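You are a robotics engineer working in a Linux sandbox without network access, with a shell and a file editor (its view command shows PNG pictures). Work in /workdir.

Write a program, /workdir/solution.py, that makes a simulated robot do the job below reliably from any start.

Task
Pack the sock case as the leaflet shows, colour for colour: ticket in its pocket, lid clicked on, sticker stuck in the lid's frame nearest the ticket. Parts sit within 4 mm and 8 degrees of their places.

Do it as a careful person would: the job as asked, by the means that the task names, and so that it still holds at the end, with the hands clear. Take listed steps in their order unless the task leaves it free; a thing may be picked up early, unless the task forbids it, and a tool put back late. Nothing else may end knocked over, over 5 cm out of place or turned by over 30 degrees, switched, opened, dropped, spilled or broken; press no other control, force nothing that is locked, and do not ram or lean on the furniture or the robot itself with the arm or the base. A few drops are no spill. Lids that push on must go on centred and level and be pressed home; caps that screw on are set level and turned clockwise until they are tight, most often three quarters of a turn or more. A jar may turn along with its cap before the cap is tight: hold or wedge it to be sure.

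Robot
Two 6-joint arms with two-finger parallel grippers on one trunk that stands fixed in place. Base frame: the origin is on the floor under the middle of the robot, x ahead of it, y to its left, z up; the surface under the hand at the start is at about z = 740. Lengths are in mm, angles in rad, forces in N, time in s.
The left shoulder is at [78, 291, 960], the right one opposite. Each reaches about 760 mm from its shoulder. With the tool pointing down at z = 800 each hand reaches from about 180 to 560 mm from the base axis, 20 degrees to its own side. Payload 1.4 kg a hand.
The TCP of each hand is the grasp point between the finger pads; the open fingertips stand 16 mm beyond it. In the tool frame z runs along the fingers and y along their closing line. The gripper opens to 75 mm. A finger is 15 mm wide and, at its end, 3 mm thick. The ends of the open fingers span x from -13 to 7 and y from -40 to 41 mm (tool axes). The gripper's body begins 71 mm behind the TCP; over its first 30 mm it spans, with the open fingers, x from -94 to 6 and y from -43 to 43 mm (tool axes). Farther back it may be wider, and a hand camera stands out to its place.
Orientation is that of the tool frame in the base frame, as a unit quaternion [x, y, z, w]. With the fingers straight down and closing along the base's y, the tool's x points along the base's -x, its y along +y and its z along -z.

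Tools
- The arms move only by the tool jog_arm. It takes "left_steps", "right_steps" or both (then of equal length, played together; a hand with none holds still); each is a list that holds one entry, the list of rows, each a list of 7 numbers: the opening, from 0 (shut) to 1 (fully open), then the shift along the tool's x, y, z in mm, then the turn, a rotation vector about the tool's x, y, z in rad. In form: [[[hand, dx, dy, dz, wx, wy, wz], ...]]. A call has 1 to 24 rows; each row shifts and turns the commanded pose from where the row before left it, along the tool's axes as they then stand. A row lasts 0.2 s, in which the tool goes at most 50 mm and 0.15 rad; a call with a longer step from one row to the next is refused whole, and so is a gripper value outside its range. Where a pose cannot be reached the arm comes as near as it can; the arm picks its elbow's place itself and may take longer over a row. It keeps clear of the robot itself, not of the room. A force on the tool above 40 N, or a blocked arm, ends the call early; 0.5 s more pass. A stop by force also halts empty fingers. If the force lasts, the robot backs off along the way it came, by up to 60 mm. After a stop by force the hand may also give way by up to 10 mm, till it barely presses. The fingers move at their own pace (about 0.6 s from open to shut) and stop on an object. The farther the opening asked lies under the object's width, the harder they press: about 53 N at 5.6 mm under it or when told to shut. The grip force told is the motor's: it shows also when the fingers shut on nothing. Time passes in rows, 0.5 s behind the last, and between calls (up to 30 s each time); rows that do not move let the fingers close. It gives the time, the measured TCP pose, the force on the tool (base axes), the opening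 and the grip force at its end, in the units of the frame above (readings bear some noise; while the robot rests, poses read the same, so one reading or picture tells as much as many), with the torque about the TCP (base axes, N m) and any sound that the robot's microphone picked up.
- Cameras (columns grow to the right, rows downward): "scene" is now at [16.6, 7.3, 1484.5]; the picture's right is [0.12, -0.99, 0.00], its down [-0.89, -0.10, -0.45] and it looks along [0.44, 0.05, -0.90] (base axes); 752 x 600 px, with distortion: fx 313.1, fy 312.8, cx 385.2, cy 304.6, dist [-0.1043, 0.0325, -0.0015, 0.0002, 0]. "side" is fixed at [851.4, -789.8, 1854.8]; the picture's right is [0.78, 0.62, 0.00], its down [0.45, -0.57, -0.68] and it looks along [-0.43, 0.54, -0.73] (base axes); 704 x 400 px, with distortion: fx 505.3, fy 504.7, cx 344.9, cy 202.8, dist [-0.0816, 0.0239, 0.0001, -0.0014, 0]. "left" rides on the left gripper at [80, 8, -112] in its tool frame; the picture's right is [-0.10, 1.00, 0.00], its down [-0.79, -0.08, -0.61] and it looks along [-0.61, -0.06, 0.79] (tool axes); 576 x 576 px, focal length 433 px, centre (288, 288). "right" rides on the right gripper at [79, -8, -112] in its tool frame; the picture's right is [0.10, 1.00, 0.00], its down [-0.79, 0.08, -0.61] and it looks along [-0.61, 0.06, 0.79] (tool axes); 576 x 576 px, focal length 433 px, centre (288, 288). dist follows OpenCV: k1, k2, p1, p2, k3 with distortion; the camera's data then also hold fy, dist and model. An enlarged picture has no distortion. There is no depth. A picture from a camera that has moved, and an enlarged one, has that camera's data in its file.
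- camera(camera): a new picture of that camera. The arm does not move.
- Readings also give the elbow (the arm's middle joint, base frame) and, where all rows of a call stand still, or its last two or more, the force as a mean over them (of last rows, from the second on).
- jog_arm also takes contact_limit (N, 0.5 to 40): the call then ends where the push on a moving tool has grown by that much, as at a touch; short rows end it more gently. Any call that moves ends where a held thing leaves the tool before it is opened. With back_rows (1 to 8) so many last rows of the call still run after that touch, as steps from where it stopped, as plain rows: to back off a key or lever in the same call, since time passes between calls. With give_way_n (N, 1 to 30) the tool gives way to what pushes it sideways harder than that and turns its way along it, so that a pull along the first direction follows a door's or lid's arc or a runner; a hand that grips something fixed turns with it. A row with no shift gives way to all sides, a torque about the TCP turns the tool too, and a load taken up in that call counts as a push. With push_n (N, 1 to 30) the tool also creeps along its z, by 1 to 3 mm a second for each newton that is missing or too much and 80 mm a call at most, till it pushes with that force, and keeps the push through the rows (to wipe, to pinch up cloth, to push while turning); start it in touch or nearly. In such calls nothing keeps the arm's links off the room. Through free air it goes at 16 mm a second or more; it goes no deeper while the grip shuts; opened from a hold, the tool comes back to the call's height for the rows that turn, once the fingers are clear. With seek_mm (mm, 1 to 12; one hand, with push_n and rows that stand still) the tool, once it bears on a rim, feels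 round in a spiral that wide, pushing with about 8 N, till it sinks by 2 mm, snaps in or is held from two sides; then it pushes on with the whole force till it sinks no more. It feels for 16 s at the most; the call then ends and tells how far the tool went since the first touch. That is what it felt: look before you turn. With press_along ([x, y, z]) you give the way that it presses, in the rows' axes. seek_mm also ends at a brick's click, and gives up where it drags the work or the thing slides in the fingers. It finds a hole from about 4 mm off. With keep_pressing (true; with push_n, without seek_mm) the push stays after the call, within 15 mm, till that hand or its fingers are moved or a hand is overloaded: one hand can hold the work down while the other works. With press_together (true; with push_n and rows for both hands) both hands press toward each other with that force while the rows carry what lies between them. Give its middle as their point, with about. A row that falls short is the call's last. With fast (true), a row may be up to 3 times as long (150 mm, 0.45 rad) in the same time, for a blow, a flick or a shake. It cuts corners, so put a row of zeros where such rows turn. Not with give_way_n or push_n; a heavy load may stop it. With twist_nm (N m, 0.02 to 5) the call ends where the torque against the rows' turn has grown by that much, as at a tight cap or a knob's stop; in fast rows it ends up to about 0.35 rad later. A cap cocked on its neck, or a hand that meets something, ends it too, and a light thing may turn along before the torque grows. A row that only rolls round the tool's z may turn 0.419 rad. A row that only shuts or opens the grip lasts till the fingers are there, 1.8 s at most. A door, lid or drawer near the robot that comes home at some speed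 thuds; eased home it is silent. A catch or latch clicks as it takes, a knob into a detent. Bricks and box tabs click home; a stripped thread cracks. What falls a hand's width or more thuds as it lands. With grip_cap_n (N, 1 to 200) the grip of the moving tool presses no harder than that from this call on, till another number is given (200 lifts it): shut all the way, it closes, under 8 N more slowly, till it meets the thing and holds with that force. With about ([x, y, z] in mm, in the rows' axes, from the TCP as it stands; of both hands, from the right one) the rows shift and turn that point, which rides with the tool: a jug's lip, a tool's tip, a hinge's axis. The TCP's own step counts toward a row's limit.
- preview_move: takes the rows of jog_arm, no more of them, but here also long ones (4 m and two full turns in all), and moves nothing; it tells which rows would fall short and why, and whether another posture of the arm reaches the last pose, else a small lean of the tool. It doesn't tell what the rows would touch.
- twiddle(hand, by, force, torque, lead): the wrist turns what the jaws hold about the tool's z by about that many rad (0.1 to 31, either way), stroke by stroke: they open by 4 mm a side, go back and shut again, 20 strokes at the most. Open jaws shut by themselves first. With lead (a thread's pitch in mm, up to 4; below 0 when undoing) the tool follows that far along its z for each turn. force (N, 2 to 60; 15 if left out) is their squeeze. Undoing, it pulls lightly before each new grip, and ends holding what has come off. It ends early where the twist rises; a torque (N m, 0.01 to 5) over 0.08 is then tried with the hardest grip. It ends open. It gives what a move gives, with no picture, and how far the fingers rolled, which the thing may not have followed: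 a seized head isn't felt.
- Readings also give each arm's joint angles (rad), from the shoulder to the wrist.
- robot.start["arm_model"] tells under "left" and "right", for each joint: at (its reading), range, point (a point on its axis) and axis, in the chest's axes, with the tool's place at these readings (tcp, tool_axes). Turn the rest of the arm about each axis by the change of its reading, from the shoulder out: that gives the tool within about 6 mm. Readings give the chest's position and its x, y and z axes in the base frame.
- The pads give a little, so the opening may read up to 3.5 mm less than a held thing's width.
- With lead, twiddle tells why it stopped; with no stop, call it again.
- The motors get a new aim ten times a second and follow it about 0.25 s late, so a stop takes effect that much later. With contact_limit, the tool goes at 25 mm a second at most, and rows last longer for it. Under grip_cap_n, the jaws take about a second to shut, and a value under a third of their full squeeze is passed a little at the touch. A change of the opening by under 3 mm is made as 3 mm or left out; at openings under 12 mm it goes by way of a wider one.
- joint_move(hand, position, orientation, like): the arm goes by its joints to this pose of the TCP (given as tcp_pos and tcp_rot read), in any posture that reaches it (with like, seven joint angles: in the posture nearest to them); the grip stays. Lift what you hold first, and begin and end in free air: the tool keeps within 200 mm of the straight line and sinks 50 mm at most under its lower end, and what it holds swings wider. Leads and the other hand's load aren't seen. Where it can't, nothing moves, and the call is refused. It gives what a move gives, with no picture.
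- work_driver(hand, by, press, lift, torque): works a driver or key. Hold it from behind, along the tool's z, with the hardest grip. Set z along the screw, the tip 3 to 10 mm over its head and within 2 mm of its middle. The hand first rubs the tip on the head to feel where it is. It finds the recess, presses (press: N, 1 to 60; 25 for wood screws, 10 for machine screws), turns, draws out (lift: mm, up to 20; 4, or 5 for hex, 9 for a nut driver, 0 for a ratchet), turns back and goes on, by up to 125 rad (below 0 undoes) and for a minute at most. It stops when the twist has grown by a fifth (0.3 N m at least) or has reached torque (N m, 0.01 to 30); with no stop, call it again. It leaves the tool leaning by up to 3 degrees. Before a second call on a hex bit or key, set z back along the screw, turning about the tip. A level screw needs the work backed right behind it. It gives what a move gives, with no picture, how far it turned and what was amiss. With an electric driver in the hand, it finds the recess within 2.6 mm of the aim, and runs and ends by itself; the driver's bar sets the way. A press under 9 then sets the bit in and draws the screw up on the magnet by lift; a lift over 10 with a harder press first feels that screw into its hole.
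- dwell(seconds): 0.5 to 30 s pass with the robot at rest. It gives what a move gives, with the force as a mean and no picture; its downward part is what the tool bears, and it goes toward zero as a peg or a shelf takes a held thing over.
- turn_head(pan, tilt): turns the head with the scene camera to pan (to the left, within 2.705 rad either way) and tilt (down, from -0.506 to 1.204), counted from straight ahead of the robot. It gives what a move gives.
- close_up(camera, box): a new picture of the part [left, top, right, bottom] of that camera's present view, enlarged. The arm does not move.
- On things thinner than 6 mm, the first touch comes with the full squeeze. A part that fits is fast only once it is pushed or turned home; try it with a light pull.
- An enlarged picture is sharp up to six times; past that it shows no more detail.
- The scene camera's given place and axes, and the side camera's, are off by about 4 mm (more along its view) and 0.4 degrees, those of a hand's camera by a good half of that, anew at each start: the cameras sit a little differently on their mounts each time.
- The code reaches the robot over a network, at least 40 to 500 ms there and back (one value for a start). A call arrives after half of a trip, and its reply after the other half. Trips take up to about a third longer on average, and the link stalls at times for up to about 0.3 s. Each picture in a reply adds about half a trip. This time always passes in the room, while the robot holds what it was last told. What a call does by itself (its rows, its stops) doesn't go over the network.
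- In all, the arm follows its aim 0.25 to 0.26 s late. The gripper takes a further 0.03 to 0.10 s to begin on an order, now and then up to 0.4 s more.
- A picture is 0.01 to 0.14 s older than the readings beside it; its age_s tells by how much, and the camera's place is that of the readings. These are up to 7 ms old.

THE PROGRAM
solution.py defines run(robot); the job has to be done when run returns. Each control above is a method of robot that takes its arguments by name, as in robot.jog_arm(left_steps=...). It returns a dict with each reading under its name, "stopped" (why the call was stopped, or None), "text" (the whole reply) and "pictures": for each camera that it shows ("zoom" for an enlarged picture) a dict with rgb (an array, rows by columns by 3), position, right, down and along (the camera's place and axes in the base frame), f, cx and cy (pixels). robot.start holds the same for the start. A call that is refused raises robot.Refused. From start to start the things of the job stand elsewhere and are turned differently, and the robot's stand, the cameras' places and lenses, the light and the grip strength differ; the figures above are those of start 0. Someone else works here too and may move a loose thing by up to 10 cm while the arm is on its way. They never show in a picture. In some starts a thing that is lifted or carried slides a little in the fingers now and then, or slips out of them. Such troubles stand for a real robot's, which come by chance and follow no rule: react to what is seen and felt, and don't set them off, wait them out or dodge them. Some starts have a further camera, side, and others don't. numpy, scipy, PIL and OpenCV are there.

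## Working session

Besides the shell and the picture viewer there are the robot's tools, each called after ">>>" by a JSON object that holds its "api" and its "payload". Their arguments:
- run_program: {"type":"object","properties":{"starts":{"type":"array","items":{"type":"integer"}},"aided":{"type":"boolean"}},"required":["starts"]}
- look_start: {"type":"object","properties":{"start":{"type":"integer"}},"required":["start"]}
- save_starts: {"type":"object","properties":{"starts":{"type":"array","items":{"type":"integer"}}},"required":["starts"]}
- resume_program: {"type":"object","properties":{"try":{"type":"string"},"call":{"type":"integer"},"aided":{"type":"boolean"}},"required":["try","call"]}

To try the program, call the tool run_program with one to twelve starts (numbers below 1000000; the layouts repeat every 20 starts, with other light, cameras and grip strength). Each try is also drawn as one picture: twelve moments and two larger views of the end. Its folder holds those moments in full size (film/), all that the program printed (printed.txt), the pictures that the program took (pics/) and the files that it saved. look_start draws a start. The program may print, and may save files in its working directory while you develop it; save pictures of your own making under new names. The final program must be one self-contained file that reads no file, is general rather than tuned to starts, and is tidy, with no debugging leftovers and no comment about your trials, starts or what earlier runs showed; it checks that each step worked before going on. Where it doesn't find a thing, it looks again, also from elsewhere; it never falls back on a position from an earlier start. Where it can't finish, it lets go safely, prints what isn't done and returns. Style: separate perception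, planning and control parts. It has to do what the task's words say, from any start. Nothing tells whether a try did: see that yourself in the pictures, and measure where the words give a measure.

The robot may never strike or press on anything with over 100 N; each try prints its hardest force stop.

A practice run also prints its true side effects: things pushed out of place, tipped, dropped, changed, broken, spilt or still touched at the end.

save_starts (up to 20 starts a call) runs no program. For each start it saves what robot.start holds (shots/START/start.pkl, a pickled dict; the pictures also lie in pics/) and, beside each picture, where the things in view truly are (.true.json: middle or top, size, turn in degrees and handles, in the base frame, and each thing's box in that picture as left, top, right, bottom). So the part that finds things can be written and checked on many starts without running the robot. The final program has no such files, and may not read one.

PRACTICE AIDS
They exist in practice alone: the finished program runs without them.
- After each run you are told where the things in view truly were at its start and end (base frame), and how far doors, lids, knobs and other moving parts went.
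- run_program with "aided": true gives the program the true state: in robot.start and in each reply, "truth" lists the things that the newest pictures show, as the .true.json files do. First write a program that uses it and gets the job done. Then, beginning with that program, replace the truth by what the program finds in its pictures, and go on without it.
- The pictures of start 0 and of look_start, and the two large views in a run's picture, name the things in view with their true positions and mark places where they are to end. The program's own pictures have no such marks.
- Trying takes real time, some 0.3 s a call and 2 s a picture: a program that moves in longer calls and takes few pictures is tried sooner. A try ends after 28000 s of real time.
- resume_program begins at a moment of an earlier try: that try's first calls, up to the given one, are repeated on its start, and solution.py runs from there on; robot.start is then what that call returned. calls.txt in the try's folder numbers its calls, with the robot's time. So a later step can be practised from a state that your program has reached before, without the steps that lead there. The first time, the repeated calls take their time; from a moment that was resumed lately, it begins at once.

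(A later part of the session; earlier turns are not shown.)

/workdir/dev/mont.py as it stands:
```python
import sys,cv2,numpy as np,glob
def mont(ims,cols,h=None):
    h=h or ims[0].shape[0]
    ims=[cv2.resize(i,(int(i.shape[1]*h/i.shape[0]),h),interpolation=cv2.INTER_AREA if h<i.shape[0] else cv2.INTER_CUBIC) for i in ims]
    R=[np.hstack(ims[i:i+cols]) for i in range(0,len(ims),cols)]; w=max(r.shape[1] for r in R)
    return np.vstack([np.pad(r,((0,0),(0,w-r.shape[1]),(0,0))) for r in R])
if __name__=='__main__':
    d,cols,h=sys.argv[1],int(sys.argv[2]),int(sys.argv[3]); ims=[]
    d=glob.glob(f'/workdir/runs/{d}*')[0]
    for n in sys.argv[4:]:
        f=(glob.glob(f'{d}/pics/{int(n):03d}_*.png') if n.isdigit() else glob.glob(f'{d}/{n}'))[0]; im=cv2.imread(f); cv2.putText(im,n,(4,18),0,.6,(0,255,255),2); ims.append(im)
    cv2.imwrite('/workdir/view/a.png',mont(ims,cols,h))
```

>>> {"api": "resume_program", "payload": {"try": "015_start16", "call": 67}}

```text
start 16: the program ran to its end; ended at 200 s after 59 calls; force stops 0; side effects: none; picture: runs/018_start16/film.png
truly, at the start (base frame, mm): long divider middle [346.0, -310.0, 774.0], turned -90.0 degrees; long divider middle [321.0, -310.0, 774.0], turned -90.0 degrees; short divider middle [296.0, -310.0, 774.0], turned -90.0 degrees; short divider middle [271.0, -310.0, 774.0], turned -90.0 degrees; short divider middle [246.0, -310.0, 774.0], turned -90.0 degrees; pink ticket middle [221.0, -310.0, 786.0], turned -90.0 degrees; teal rolled face cloth middle [320.0, 246.0, 782.0], turned -90.0 degrees; white rolled face cloth middle [535.0, 233.0, 782.0], turned -142.0 degrees; white rolled face cloth middle [488.0, 418.0, 782.0], turned 180.0 degrees; teal rolled face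 cloth middle [403.0, 297.0, 782.0], turned -51.0 degrees; red sock roll middle [421.0, 418.0, 782.0], turned -159.0 degrees; yellow sock roll middle [287.0, 350.0, 782.0], turned 97.0 degrees; red sock roll middle [245.0, 181.0, 782.0], turned -100.0 degrees; yellow sock roll middle [618.0, 422.0, 764.0], turned -95.0 degrees; black sock roll middle [338.0, 161.0, 782.0], turned -5.0 degrees; black sock roll middle [288.0, 98.0, 782.0], turned -1.0 degrees
truly, at the end (base frame, mm): long divider middle [346.0, -310.0, 774.0], turned -90.0 degrees; long divider middle [321.0, -310.0, 774.0], turned -90.0 degrees; short divider middle [296.0, -310.0, 774.0], turned -90.0 degrees; short divider middle [271.0, -310.0, 774.0], turned -90.0 degrees; short divider middle [246.0, -310.0, 774.0], turned -90.0 degrees; pink ticket middle [221.0, -310.0, 786.0], turned -90.0 degrees; teal rolled face cloth middle [320.0, 246.0, 782.0], turned -90.0 degrees; white rolled face cloth middle [535.0, 233.0, 782.0], turned -142.0 degrees; white rolled face cloth middle [488.0, 418.0, 782.0], turned 180.0 degrees; teal rolled face cloth middle [403.0, 297.0, 782.0], turned -51.0 degrees; red sock roll middle [421.0, 418.0, 782.0], turned -159.0 degrees; yellow sock roll middle [287.0, 350.0, 782.0], turned 96.0 degrees; red sock roll middle [245.0, 181.0, 782.0], turned -100.0 degrees; yellow sock roll middle [618.0, 422.0, 764.0], turned -95.0 degrees; black sock roll middle [338.0, 161.0, 782.0], turned -5.0 degrees; black sock roll middle [288.0, 98.0, 782.0], turned -1.0 degrees
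sticker [268.2   2.1 800.    0.    0.    0.3] 0.5
[1. 1.]
   sight sticker 1.0 88 [-3.3 -3.4 -0.5 -0.3  0.1  0.3]
         [-4.5 -4.6  2.7  0.1 -0.2 -0.4] [-21.  -4.  -9.  -9. -17. -19.] [-3.4  3.5  2.5]
         [-5.3 -2.2  0.9  0.4 -0.1 -0.5] [-19. -25.  -6.  -7.  11. -16.] [ 0.1  1.7 -0.4]
         [-4.5 -1.6  0.7  0.6 -0.3 -0.4] [-19. -28.  15.   9.  10. -15.] [ 3.2 -0.8 -0.9]
         [-3.5 -2.   1.3  0.5 -0.6 -0.4] [-18. -31.  16.  10.  11. -13.] [ 3.3 -0.9 -0.8]
         [-3.2 -1.9  1.2  0.5 -0.6 -0.4] [-17. -34.  16.  11.  14. -13.] [ 3.  -0.4 -0.6]
         [-3.1 -1.9  1.1  0.6 -0.6 -0.4] [-18. -36.  14.  15.  13. -12.] [ 2.8 -1.  -1.1]
         [-3.  -1.9  1.1  0.6 -0.6 -0.4] [-17. -38.  14.  16.  15. -12.] [ 2.8 -1.7 -1.9]
         [-2.  -1.8  1.   0.6 -0.8 -0.4] [-16. -40.  15.  14.  14. -11.] [ 4.1 -2.  -3.3]
         [-1.8 -1.8  0.9  0.6 -0.8 -0.4] [-16. -42.  14.  14.  14. -11.] [ 3.8 -1.5 -2.9]
         [-1.7 -1.2 -0.4  0.8 -0.8 -0.3] [-16. -41.  14.  13.  11. -12.] [ 4.1 -1.3 -2.3]
         [-1.8 -1.8 -0.2  0.6 -0.9 -0.4] [-17. -42.  17.   8. -11. -12.] [ 1.9 -1.5 -2.3]
     settle 10 [-1.8 -1.8 -0.2  0.6 -0.9 -0.4]
gap 29.9 [-1.6  3.9  3.5 -0.4  0.3 -0.4]
gap 0.3 [-1.7  1.1  0.5  0.7  0.4 -0.1]
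[ 1.1  0.7 -3.5]
[ 0.  -0.2 -3.2]
         [-6.4 -4.5  3.1 -0.4  0.2 -0.7] [-10.  -6.  29. -19.  16.   4.] [1.3 0.3 1.8]
         [-3.2 -3.9  2.5 -0.4 -0.3 -0.2] [-15. -28.  34.  -4.  16.  -3.] [ 2.6 -0.2 -0.4]
         [-1.1 -1.8  2.4 -0.4 -0.4  0.1] [-13. -30.  27.  -2.  19.  -1.] [ 3.2 -0.4 -0.8]
         [-0.4 -1.5  1.6 -0.  -0.4  0.3] [-14. -33.  24.   1.  14.  -1.] [ 2.5  0.5 -0.2]
         [-0.2 -1.5  1.4 -0.  -0.4  0.3] [-13. -35.  23.   1.  14.  -0.] [ 2.9 -1.  -0.7]
         [-3.2 -0.4 -1.1  0.1 -0.   0.3] [-13. -39.  -3.  -3.  14.  -0.] [-1.   0.7 -2.1]
         [-3.  -0.4 -1.   0.2 -0.   0.3] [-14. -40.  21.   3.  13.   1.] [ 3.4 -0.8 -0.8]
         [-2.8 -0.3 -1.1  0.2 -0.1  0.4] [-13. -41.  27.   1.  12.   1.] [ 5.8  0.1 -1.2]
         [-0.2 -1.4  1.   0.  -0.5  0.3] [-14. -41.  22.   3.  13.   1.] [ 5.1 -1.8 -2. ]
         [ 0.3 -1.5  1.7 -0.  -0.6  0.4] [-13. -44.  22. -16. -12.  -1.] [ 4.9 -1.1 -1. ]
         [-3.4 -0.4 -1.4  0.3  0.1  0.3] [-14. -46.  -7. -13. -13.   1.] [-1.  -0.5 -2.7]
     settle 10 [-3.4 -0.4 -1.4  0.3  0.1  0.3]
```

```bash
cd /workdir && python3 dev/mont.py 018 6 300 $(ls runs/018_*/pics | grep png | cut -c1-3 | tail -22 | sed 's/^0*//')
```

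```text
(no output)
```

View /workdir/view/a.png

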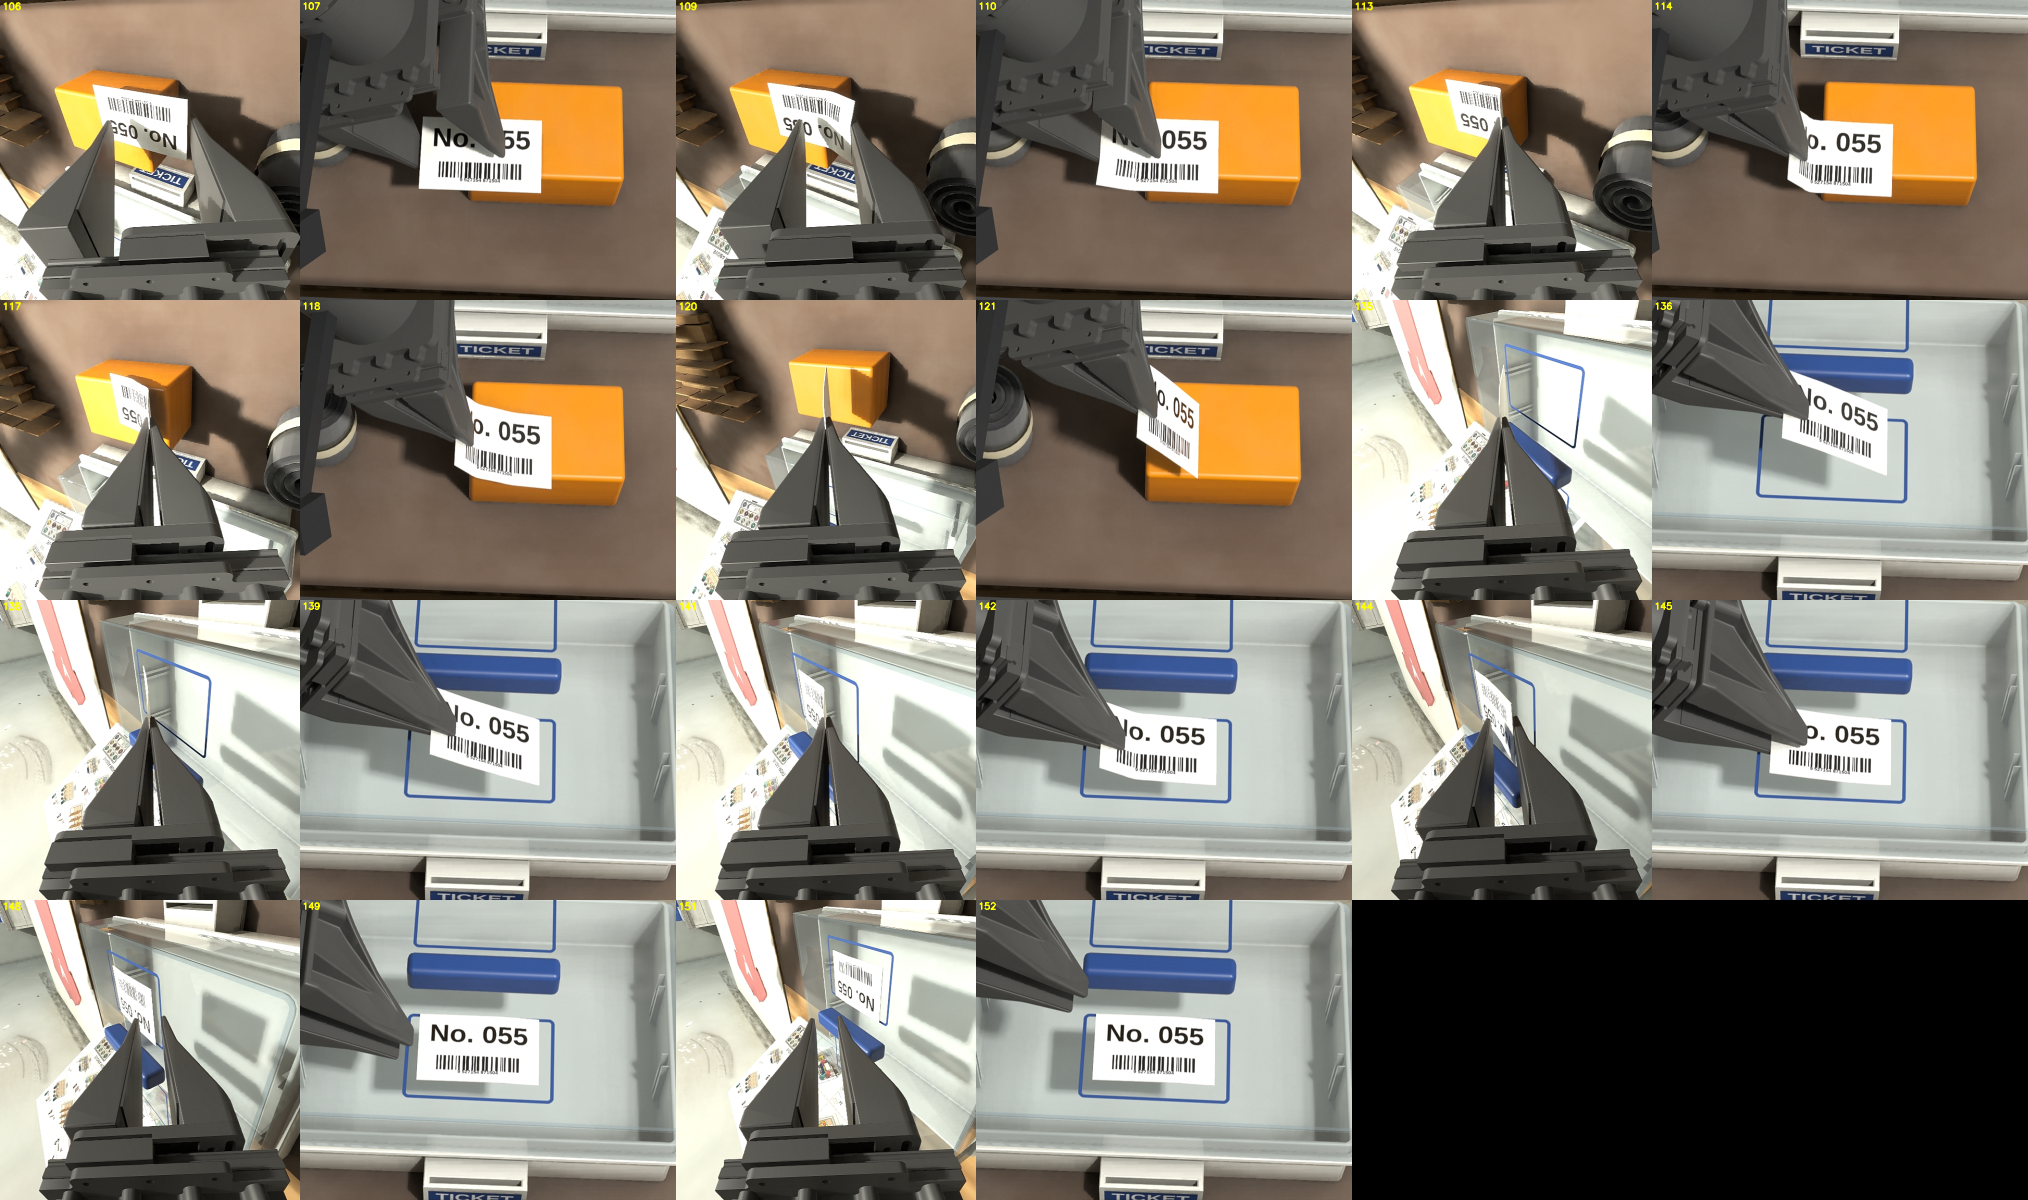

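```bash
cd /workdir && wc -l src/*.py && cat dev/build.sh && cat src/a_geometry.py src/b_kinematics.py
```

```text
   93 src/a_geometry.py
   61 src/b_kinematics.py
  253 src/c_view.py
  158 src/d_shapes.py
   48 src/e_rolls.py
   57 src/f_calibration.py
  171 src/g_planning.py
  222 src/h_control.py
  107 src/k_job.py
 1170 total
#!/bin/bash
cd /workdir; if [ "$1" = final ]; then cat src/*.py | grep -v '#D$' | cat -s | python3 -c "
import sys,re; s=sys.stdin.read(); s=re.sub(r'\n+(?=(class |def |# ===|# ---))','\n\n\n',s); print(s,end='')" > solution.py; else cat src/*.py > solution.py; [ -n "$1" ] && cat dev/$1 >> solution.py; fi; python3 -m py_compile solution.py
"""Packs the sock case as its leaflet shows: dividers, rolls, ticket, lid and sticker.

Lengths are in mm and poses are 4 x 4 matrices in the base frame. The file has four parts:
geometry, perception, planning and control; the steps of the job come last.
"""
import itertools

import cv2
import numpy as np
from scipy import ndimage
from scipy.optimize import least_squares
from scipy.signal import fftconvolve
from scipy.spatial.transform import Rotation

# =============================================================================================
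# Geometry
# =============================================================================================

X, Y, Z = np.eye(3)
DEG = np.pi / 180


def rot(vector):
    return Rotation.from_rotvec(np.asarray(vector, float)).as_matrix()


def rotvec(R):
    return Rotation.from_matrix(R).as_rotvec()


def skew(v):
    return np.array([[0, -v[2], v[1]], [v[2], 0, -v[0]], [-v[1], v[0], 0]])


def pose(R=None, p=None):
    T = np.eye(4)
    if R is not None:
        T[:3, :3] = R
    if p is not None:
        T[:3, 3] = p
    return T


def shift(x=0.0, y=0.0, z=0.0):
    return pose(p=(x, y, z))


def turn(vector):
    return pose(rot(vector))


def level(x, y, z, yaw=0.0):
    return pose(rot(Z * yaw), (x, y, z))


def inverse(T):
    return pose(T[:3, :3].T, -T[:3, :3].T @ T[:3, 3])


def apply(T, points):
    return np.asarray(points, float) @ T[:3, :3].T + T[:3, 3]


def heading(T):
    return np.arctan2(T[1, 0], T[0, 0])


def difference(A, B):
    """The twist (shift, turn about A's origin, in base axes) that takes pose A to pose B."""
    return np.r_[B[:3, 3] - A[:3, 3], rotvec(B[:3, :3] @ A[:3, :3].T)]


def displaced(T, twist):
    return pose(rot(twist[3:]) @ T[:3, :3], T[:3, 3] + twist[:3])


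def carry(offset):
    """Matrix that restates a twist about a point as a twist about that point plus offset."""
    M = np.eye(6)
    M[:3, 3:] = -skew(offset)
    return M


def orthonormal(R):
    u, _, v = np.linalg.svd(R)
    return u @ v


def tool(yaw=0.0, pitch=0.0, roll=0.0):
    """Fingers down, pointing away from the camera's side by pitch; yaw 0 has the camera at -x."""
    return turn(Z * yaw) @ pose(np.diag([-1.0, 1.0, -1.0])) @ turn(-Y * pitch) @ turn(X * roll)


class Kinematics:
    """Closed-form model of an arm, in the right arm's sense of joint angles; it takes arrays too."""

    SHOULDER, UPPER, WRIST = 20.0, 264.2, 74.1
    FOREARM = np.array([-60.2, 0.0, 244.9])
    HAND = np.array([44.1, 0.0, 166.4])
    BEND = np.arctan2(-FOREARM[0], FOREARM[2])

    def __init__(self, model):
        self.base = np.array([60.0, np.sign(model["point"][0][1]) * 300.0, 960.0])
        self.limits = np.array(model["range"])[[0, 1, 3, 4, 5, 6]] - np.c_[[0, 0, 0, 0, 1, 0]] * np.pi / 2
        if self.base[1] > 0:
            self.limits[[0, 4, 5]] = -self.limits[[0, 4, 5], ::-1]
        self.limits[2, 0] = self.BEND + 0.15

    def links(self, q):
        offsets = (self.base, X * self.SHOULDER, Z * self.UPPER, self.FOREARM, Z * self.WRIST, 0 * Z)
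        planes = ((0, 1), (2, 0), (2, 0), (2, 0), (1, 2), (0, 1))
        T, frames = np.eye(4), []
        for offset, (i, j), angle in zip(offsets, planes, np.moveaxis(q, -1, 0)):
            step = np.tile(pose(p=offset), angle.shape + (1, 1))
            step[..., i, i] = step[..., j, j] = np.cos(angle)
            step[..., j, i], step[..., i, j] = np.sin(angle), -np.sin(angle)
            T = T @ step
            frames.append(T)
        return frames

    def forward(self, q):
        return self.links(q)[-1] @ pose(p=self.HAND)

    def jacobian(self, q, point=(0, 0, 0)):
        """Twist of the tool, about a point of the tool, for each joint."""
        frames = self.links(q)
        at = frames[-1] @ np.r_[self.HAND + point, 1]
        axes = np.stack([T[..., :3, k] for T, k in zip(frames, (2, 1, 1, 1, 0, 2))], -1)
        levers = np.stack([at[..., :3] - T[..., :3, 3] for T in frames], -1)
        return np.concatenate([np.cross(axes, levers, axis=-2), axes], -2)

    def solve(self, T):
        """Joint angles for a pose; out of reach the elbow lies straight."""
        R = T[..., :3, :3]
        wrist = T[..., :3, 3] - R @ self.HAND - self.base
        swing = np.arctan2(wrist[..., 1], wrist[..., 0])
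        c, s = np.cos(swing)[..., None], np.sin(swing)[..., None]
        outward, sideways = c * R[..., 0, :] + s * R[..., 1, :], c * R[..., 1, :] - s * R[..., 0, :]
        lean = np.arctan2(outward[..., 2], R[..., 2, 2]) % (2 * np.pi)
        r = np.hypot(wrist[..., 0], wrist[..., 1]) - self.SHOULDER - self.WRIST * np.sin(lean)
        h = wrist[..., 2] - self.WRIST * np.cos(lean)
        a, b = self.UPPER, np.linalg.norm(self.FOREARM)
        fold = np.arccos(np.clip((r * r + h * h - a * a - b * b) / (2 * a * b), -1, 1))
        shoulder = np.arctan2(r, h) - np.arctan2(b * np.sin(fold), a + b * np.cos(fold))
        elbow = fold + self.BEND
        return np.stack([swing, shoulder, elbow, lean - shoulder - elbow,
                         np.arcsin(np.clip(-sideways[..., 2], -1, 1)),
                         np.arctan2(sideways[..., 0], sideways[..., 1])], -1)

    def room(self, q):
        """The least distance of any joint from its limits."""
        return np.minimum(q - self.limits[:, 0], self.limits[:, 1] - q).min(-1)
```

```bash
cd /workdir && cat src/c_view.py src/d_shapes.py
```

```text
# =============================================================================================
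# Perception: pictures and edge fitting
# =============================================================================================


class View:
    """A picture with its camera; hidden(points) tells which points the robot itself covers."""

    def __init__(self, picture, T=None):
        self.rgb = np.asarray(picture["rgb"])
        axes = np.array([picture["right"], picture["down"], picture["along"]], float).T
        self.reported = pose(orthonormal(axes), picture["position"])
        self.T = self.reported if T is None else T
        self.f = np.array([picture["f"], picture.get("fy", picture["f"])], float)
        self.centre = np.array([picture["cx"], picture["cy"]], float)
        self.k = np.array(picture.get("dist", np.zeros(5)), float)
        self.size = np.array(self.rgb.shape[1::-1])
        self.mask = np.zeros(self.rgb.shape[:2], np.uint8)
        self._maps = {}

    @property
    def eye(self):
        return self.T[:3, 3]

    def project(self, points):
        local = (np.asarray(points) - self.eye) @ self.T[:3, :3]
        n = local[..., :2] / np.maximum(local[..., 2:], 1.0)
        if self.k.any():
            r2 = np.minimum((n * n).sum(-1, keepdims=True), 3.0)
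            n = n * (1 + self.k[0] * r2 + self.k[1] * r2 * r2)
        return n * self.f + self.centre

    def shows(self, uv, margin=3):
        inside = ((uv > margin) & (uv < self.size - margin)).all(-1)
        pixel = np.clip(uv, 0, self.size - 1).astype(int)
        return inside & (self.mask[pixel[..., 1], pixel[..., 0]] == 0)

    def cover(self, points, grow=5):
        """Masks the convex body that these points span."""
        hull = cv2.convexHull(np.clip(self.project(points), -2e4, 2e4).astype(np.int32))
        cv2.fillConvexPoly(self.mask, hull, 1)
        cv2.polylines(self.mask, [hull], True, 1, max(1, 2 * grow))

    def feature(self, kind):
        if kind not in self._maps:
            self._maps[kind] = kind(cv2.GaussianBlur(self.rgb.astype(np.float32), (0, 0), 0.6))
        return self._maps[kind]

    def sample(self, image, points):
        return read_pixels(image, self.project(points))


def read_pixels(image, uv):
    grid = (uv - 0.5).astype(np.float32).reshape(-1, uv.shape[-2], 2)
    values = cv2.remap(image, grid, None, cv2.INTER_LINEAR, borderMode=cv2.BORDER_REPLICATE)
    return values.reshape(uv.shape[:-1] + image.shape[2:])


def whiteness(rgb):
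    return np.log(rgb.min(-1) + 8)


def brightness(rgb):
    return np.log(rgb.mean(-1) + 8)


def warmth(rgb):
    return np.log((rgb[..., 0] + 15) / (rgb[..., 2] + 15))


def tan(rgb):
    return np.log(rgb[..., 0] + 8) + 0.5 * warmth(rgb)


def blueness(rgb):
    return -warmth(rgb)


def edge(a, b, falling, step=4.0, trim=0.0):
    """Samples (point, direction, way in which the feature falls) along a straight edge."""
    a, b = np.asarray(a, float), np.asarray(b, float)
    length = np.linalg.norm(b - a)
    count = max(2, int((length - 2 * trim) / step) + 1)
    along = np.linspace(trim, length - trim, count)[:, None]
    direction = (b - a) / length
    return np.hstack([a + along * direction, np.tile(np.r_[direction, falling], (count, 1))])


def project_edges(view, edges, T):
    """Base points, pixels and pixel normals (toward the falling side) of edge samples."""
    points = apply(T, edges[:, :3])
    uv = view.project(points)
    tangent = view.project(points + edges[:, 3:6] @ T[:3, :3].T) - uv
    falling = view.project(points + edges[:, 6:9] @ T[:3, :3].T) - uv
    normal = np.c_[-tangent[:, 1], tangent[:, 0]]
    normal /= np.linalg.norm(normal, axis=1, keepdims=True) + 1e-9
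    return points, uv, normal * np.where((normal * falling).sum(1) < 0, -1, 1)[:, None]


def edge_offsets(image, uv, normal, reach, contrast):
    """How far along each normal the nearest clear fall of the image lies (NaN for none)."""
    steps = np.arange(-reach - 2, reach + 2.5)
    across = uv[:, None] + steps[None, :, None] * normal[:, None]
    tangent = normal[:, None, ::-1] * [-1, 1]
    profile = sum(read_pixels(image, across + k * tangent) for k in (-2, 0, 2)) / 3
    fall = profile[:, :-2] - profile[:, 2:]
    middle, steps = fall[:, 1:-1], steps[2:-2]
    peak = (middle >= fall[:, :-2]) & (middle > fall[:, 2:]) & (middle > contrast)
    score = np.where(peak, np.sqrt(np.abs(middle)) * (1 - 0.6 * (steps / reach) ** 2), 0)
    best, row = score.argmax(1), np.arange(len(uv))
    a, b, c = fall[row, best], fall[row, best + 1], fall[row, best + 2]
    offset = steps[best] + 0.5 * (a - c) / np.minimum(a - 2 * b + c, -1e-6)
    return np.where(score.max(1) > 0, offset, np.nan)


class Shape:
    """A thing's visible edges as a function of the eye's place in the thing's frame."""

    def __init__(self, edges, feature, contrast=0.05):
        self.edges, self.feature, self.contrast = edges, feature, contrast

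    def seen_from(self, view, T):
        return self.edges(apply(inverse(T), view.eye))


class Fit:
    """A fitted pose, its twist covariance, the share of edges that agree and their number."""

    def __init__(self, T, cov, share, count):
        self.T, self.cov, self.share, self.count = T, cov, share, count

    def doubt(self, point=(0, 0, 0)):
        """Standard deviations in base axes of a point of the thing."""
        M = carry(self.T[:3, :3] @ np.asarray(point, float))[:3]
        return np.sqrt(np.diag(M @ self.cov @ M.T))


def refine(views, shape, T0, root, x=None, reaches=(8, 5, 3, 2, 2), noise=1.0):
    """Fits the pose displaced(T0, root @ x), x standard normal, to the edges in the views."""
    x = np.zeros(root.shape[1]) if x is None else x.copy()
    for reach in reaches:
        T = displaced(T0, root @ x)
        rows, offsets = [], []
        for view in views:
            points, uv, normal = project_edges(view, shape.seen_from(view, T), T)
            shown = view.shows(uv)
            if not shown.any():
                continue
            points, uv, normal = points[shown], uv[shown], normal[shown]
            slope = np.stack([((view.project(points + 0.1 * axis) - uv) * normal).sum(1) * 10
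                              for axis in np.eye(3)], 1)
            rows.append(np.hstack([slope, np.cross(points - T[:3, 3], slope)]) @ root)
            offsets.append(edge_offsets(view.feature(shape.feature), uv, normal, reach,
                                        shape.contrast))
        if not rows:
            return Fit(T, root @ root.T, 0.0, 0)
        offsets = np.concatenate(offsets)
        found = np.isfinite(offsets)
        J, r = np.vstack(rows)[found], offsets[found]
        step = np.zeros_like(x)
        for scale in np.geomspace(reach, max(0.5, reach / 6), 6):
            weight = 1 / (1 + ((r - J @ step) / scale) ** 2) ** 2 / noise ** 2
            information = J.T @ (J * weight[:, None]) + np.eye(len(x))
            step = np.linalg.solve(information, J.T @ (weight * r) - x)
        x += step
    count = int((np.abs(r - J @ step) < 1).sum())
    cov = root @ np.linalg.solve(information, root.T)
    return Fit(displaced(T0, root @ x), cov, count / len(offsets), count)


def edge_distances(view, shape, bins=12):
    """For each direction of fall, every pixel's distance from an edge that falls that way."""
    key = (shape.feature, shape.contrast)
    if key not in view._maps:
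        image = view.feature(shape.feature)
        dx, dy = (cv2.Sobel(image, cv2.CV_32F, *order) / 4 for order in ((1, 0), (0, 1)))
        gain = 200 / shape.contrast
        ridge = cv2.Canny(*(np.clip(d * gain, -3e4, 3e4).astype(np.int16) for d in (dx, dy)),
                          300, 500, L2gradient=True) > 0
        way = np.arctan2(-dy, -dx)
        view._maps[key] = np.stack([cv2.distanceTransform(
            (~(ridge & (np.cos(way - 2 * np.pi * k / bins) > np.cos(1.5 * np.pi / bins)))
             ).astype(np.uint8), cv2.DIST_L2, 3) for k in range(bins)])
    return view._maps[key]


def search(view, shape, T0, root, draws=6000, keep=4, first=14.0):
    """Annealed random search for the x (as in refine) whose edges lie nearest the picture's."""
    rng = np.random.default_rng(0)
    distances = edge_distances(view, shape)
    edges = shape.seen_from(view, T0)
    edges = edges[np.linspace(0, len(edges) - 1, min(len(edges), 110)).astype(int)]
    points, uv, normal = project_edges(view, edges, T0)
    ways = edges[:, 3:6] @ T0[:3, :3].T
    tangent = view.project(points + ways) - uv
    ways *= np.sign(tangent[:, 0] * normal[:, 1] - tangent[:, 1] * normal[:, 0])[:, None]

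    def cost(xs, limit):
        twists = xs @ root.T
        turns = Rotation.from_rotvec(twists[:, 3:]).as_matrix().transpose(0, 2, 1)
        moved = (points - T0[:3, 3]) @ turns + (T0[:3, 3] + twists[:, None, :3])
        at = view.project(moved)
        way = view.project(moved + ways @ turns) - at
        angle = np.arctan2(way[..., 0], -way[..., 1]) / (2 * np.pi) * len(distances)
        pixel = np.clip(at, 0, view.size - 1).astype(int)
        gap = distances[np.round(angle).astype(int) % len(distances), pixel[..., 1], pixel[..., 0]]
        miss = np.where(view.shows(at), np.minimum(gap / limit, 1), 0.6)
        return miss.mean(1) + 0.002 * (xs * xs).sum(1)

    xs = rng.normal(size=(draws, root.shape[1]))
    slope = np.stack([(view.project(apply(displaced(T0, 0.01 * column), edges[:, :3])) - uv)
                      .ravel() * 100 for column in root.T], 1) / np.sqrt(len(edges))
    stiffness = slope.T @ slope
    for limit in np.geomspace(first, 3, 6):
        order = np.argsort(cost(xs, limit))
        seeds = distinct(xs[order[:600]], stiffness, limit / 2, 40)
        cov = np.linalg.inv(stiffness / (limit / 3) ** 2 + 4 * np.eye(len(stiffness)))
        noise = rng.normal(size=(len(seeds), 50, len(cov))) @ np.linalg.cholesky(cov).T
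        noise[:, 0] = 0
        xs = (seeds[:, None] + noise).reshape(-1, len(cov))
    return distinct(xs[np.argsort(cost(xs, 3))[:600]], stiffness, 4, keep)


def distinct(xs, metric, apart, count):
    """The first few of xs that lie more than apart from each other."""
    chosen = []
    while len(xs) and len(chosen) < count:
        chosen.append(xs[0])
        gap = xs - xs[0]
        xs = xs[((gap @ metric) * gap).sum(1) > apart ** 2]
    return np.array(chosen)


def locate(view, shape, T0, root, **options):
    """Searches for a shape round a pose and returns the best refined fit."""
    fits = [refine([view], shape, T0, root, x, reaches=(6, 4, 3, 2, 2))
            for x in search(view, shape, T0, root, **options)]
    return max(fits, key=lambda fit: fit.count)


def spread(x=0.0, y=0.0, z=0.0, roll=0.0, pitch=0.0, yaw=0.0, axes=None):
    """Square root of a twist covariance, from deviations in mm and degrees along some axes."""
    sigma = np.array([x, y, z, roll * DEG, pitch * DEG, yaw * DEG])
    root = np.diag(sigma)[:, sigma > 0]
    return root if axes is None else np.kron(np.eye(2), axes[:3, :3]) @ root


def combined(*roots):
    """Square root of the sum of some covariances."""
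    u, sigma, _ = np.linalg.svd(np.hstack(roots), full_matrices=False)
    return u * sigma


# ---------------------------------------------------------------------------------------------
# The things of the job. Each frame stands on the thing's underside, in its middle; the case's
# x points from the ticket pocket to the back wall, and a card's x is its normal.
# ---------------------------------------------------------------------------------------------

TABLE, MAT = 740.0, 749.0
CASE_INNER, CASE_OUTER, CASE_FLANGE = (86.05, 114.9), (88.8, 117.85), (95.15, 124.15)
CASE_FLOOR, CASE_RIM, FLANGE_TOP, FLANGE_FOOT = 3.0, 47.5, 36.7, 35.3
POCKET_FRONT, POCKET_HALF, POCKET_TOP = -110.95, 31.15, 25.5
SLOT_X, SLOT_HALF = (-107.7, -103.9), 27.3


def side_edge(axis, sign, half, z, falling, trim=8.0, step=5.0):
    """The edge along one side of a level rectangle."""
    out, along = np.eye(3)[axis] * sign, np.eye(3)[1 - axis] * half[1 - axis]
    middle = out * half[axis] + Z * z
    return edge(middle - along, middle + along, out * falling, step, trim)


def silhouette(axis, sign, eye, candidates):
    """Of stacked rectangles (half sizes, height), the one that outlines this side."""
    return max(candidates, key=lambda c: (c[0][axis] - sign * eye[axis]) / max(eye[2] - c[1], 1))


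def case_edges(eye):
    layers = [(CASE_OUTER, CASE_RIM), (CASE_FLANGE, FLANGE_TOP), (CASE_FLANGE, FLANGE_FOOT),
              (CASE_OUTER, 0.0)]
    edges = []
    for axis, sign in itertools.product((0, 1), (1, -1)):
        outline = side_edge(axis, sign, *silhouette(axis, sign, eye, layers), 1)
        if (axis, sign) == (0, -1):
            outline = outline[np.abs(outline[:, 1]) > POCKET_HALF + 8]
        edges += [outline, side_edge(axis, sign, CASE_INNER, CASE_RIM, -1, step=8.0)]
    if (eye[0] + CASE_FLANGE[0]) * (FLANGE_TOP - POCKET_TOP) < 6 * (eye[2] - FLANGE_TOP):
        for x, falling in zip(SLOT_X, (X, -X)):
            edges.append(edge((x, -SLOT_HALF, POCKET_TOP), (x, SLOT_HALF, POCKET_TOP), falling, 5, 3))
        for y in (-POCKET_HALF, POCKET_HALF):
            edges.append(edge((-102, y, POCKET_TOP), (POCKET_FRONT, y, POCKET_TOP), Y * np.sign(y), 2, 1.5))
    if eye[0] > POCKET_FRONT:
        edges.append(edge((POCKET_FRONT, -POCKET_HALF, POCKET_TOP),
                          (POCKET_FRONT, POCKET_HALF, POCKET_TOP), -X, 5, 3))
    return np.vstack(edges)


CASE = Shape(case_edges, whiteness, 0.04)


def moved_edges(edges, T):
    R = T[:3, :3].T
    return np.hstack([apply(T, edges[:, :3]), edges[:, 3:6] @ R, edges[:, 6:9] @ R])


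def box_outline(eye, low, high, step=4.0, trim=1.5):
    """The edges of a box that part a face seen from the eye from one that isn't."""
    bounds, edges = np.array([low, high], float), []
    for (a, b), i, j in itertools.product(((0, 1), (0, 2), (1, 2)), (0, 1), (0, 1)):
        seen_a, seen_b = ((eye[k] - bounds[n, k]) * (2 * n - 1) > 0 for k, n in ((a, i), (b, j)))
        if seen_a != seen_b:
            ends = bounds.copy()
            ends[:, a], ends[:, b] = bounds[i, a], bounds[j, b]
            out = np.eye(3)[a] * (2 * i - 1) + np.eye(3)[b] * (2 * j - 1)
            edges.append(edge(*ends, out, step, min(trim, np.abs(ends[1] - ends[0]).max() / 4)))
    return np.vstack(edges)


class Card:
    """A divider or the ticket: its size, its slot in the rack and how it shows in pictures."""

    def __init__(self, name, length, height, slot, insets, depth, racked, held):
        self.name, self.length, self.height, self.slot = name, length, height, slot
        self.insets, self.depth = insets, depth
        self.low, self.high = np.array([-1, -length / 2, 0]), np.array([1, length / 2, height])
        self.racked = Shape(self.racked_edges, racked, 0.04)
        self.held = Shape(lambda eye: box_outline(eye, self.low, self.high, 2.0), held, 0.04)

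    def corners(self):
        return np.array(list(itertools.product(*zip(self.low, self.high))))

    def racked_edges(self, eye):
        outline = box_outline(eye, self.low, self.high, 3.0)
        clear = (np.abs(outline[:, 1]) > RACK_HALF[1] + 8) | (outline[:, 2] > RACK_TOP - RACK_FLOOR)
        top = [edge((x, self.low[1], self.height), (x, self.high[1], self.height), X * x, 7, 2)
               for x in (-1, 1)]
        return np.vstack([outline[clear & (outline[:, 2] < self.height)]] + top)


RACK_HALF, RACK_TOP, RACK_FLOOR = (72.5, 60.0), 17.0, 4.0
LONG_DIVIDERS = [Card("long divider", 228.0, 42.0, x, (30, 42), 17, tan, warmth) for x in (62.5, 37.5)]
SHORT_DIVIDERS = [Card("short divider", 169.0, 42.0, x, (28,), 17, tan, warmth) for x in (12.5, -12.5, -37.5)]
TICKET = Card("ticket", 52.0, 66.0, -62.5, (24,), 14, whiteness, whiteness)


def rack_shape(cards):
    """The rack with these dividers in it."""
    def edges(eye):
        slots = [shift(card.slot, 0, RACK_FLOOR) for card in cards]
        parts = [moved_edges(card.racked_edges(apply(inverse(slot), eye)), slot)
                 for card, slot in zip(cards, slots)]
        base = box_outline(eye, (-RACK_HALF[0], -RACK_HALF[1], 0), (*RACK_HALF, RACK_TOP))
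        return np.vstack(parts + [base[base[:, 0] > max([c.slot + 25 for c in cards] + [-99])],
                                  base[base[:, 0] < min([c.slot - 20 for c in cards] + [-99])]])
    return Shape(edges, tan, 0.04)


LID_HALF, LID_TOP, LID_SEAT = (92.3, 121.3), 39.5, FLANGE_TOP
FRAME_X, FRAME_HALF, FRAME_LINE = 52.0, (27.2, 42.2), 0.8
HANDLE_HALF, HANDLE_HEIGHT = (6.0, 44.5), 19.5


def lid_edges(eye):
    edges = []
    for x, axis, sign, falling in itertools.product((-FRAME_X, FRAME_X), (0, 1), (1, -1), (1, -1)):
        line = side_edge(axis, sign, np.add(FRAME_HALF, falling * FRAME_LINE), LID_TOP, falling, 4)
        edges.append(moved_edges(line, shift(x)))
    return np.vstack(edges)


def handle_edges(eye):
    return box_outline(eye, (-HANDLE_HALF[0], -HANDLE_HALF[1], LID_TOP),
                       (*HANDLE_HALF, LID_TOP + HANDLE_HEIGHT - 1), trim=3)


LID = Shape(lid_edges, blueness, 0.03)
HANDLE = Shape(handle_edges, blueness, 0.06)

STICKER_HALF, BLOCK_HALF, BLOCK_TOP = (22.0, 35.0), (30.0, 44.5), 50.0
STICKER = Shape(lambda eye: np.vstack([side_edge(axis, sign, STICKER_HALF, 0, 1, 2, 2.5) for axis, sign
                                       in itertools.product((0, 1), (1, -1))]), whiteness, 0.1)
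BLOCK = Shape(lambda eye: box_outline(eye, (-BLOCK_HALF[0], -BLOCK_HALF[1], 0),
                                      (*BLOCK_HALF, BLOCK_TOP - 0.5), trim=4), warmth, 0.1)


def finger_corners(gap, sign):
    """One finger's outline in the tool frame: the pad's far side, then the back from the tip."""
    corners = np.array([(-32.3, 0, -20), (-16.4, 0, 4), (-5.4, 0, 16), (5.8, 0, 16),
                        (5.8, 2.7, 16), (5.8, 7.2, -10), (6.7, 16.3, -35)])
    return (corners + Y * (gap / 2 + 0.75)) * [1, sign, 1]


def finger_shape(gap):
    edges = []
    for sign in (1, -1):
        corners = finger_corners(gap, sign)
        ways = (sign * Y, sign * Y, sign * Y, -Z, -sign * Y, -sign * Y)
        edges += [edge(a, b, way, 2.5, 0.8) for a, b, way in zip(corners, corners[1:], ways)]
    return Shape(lambda eye: np.vstack(edges), brightness, 0.08)


def cover_gripper(view, hand, gap):
    """Masks the fingers and the gripper's body in the picture of the hand at this pose."""
    for sign in (1, -1):
        corners = finger_corners(gap, sign)
        root = [(-70, sign * gap / 2, -70), (8, sign * (gap / 2 + 36), -70)]
        view.cover(apply(hand, np.vstack([corners[:-1], root[0], corners[-2] - 50 * Z])), 7)
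        view.cover(apply(hand, np.vstack([corners[-2:], root])), 7)
    view.cover(apply(hand, [(x, y, z) for x, z in ((14, -66), (-60, -95)) for y in (-90, 90)]))
```

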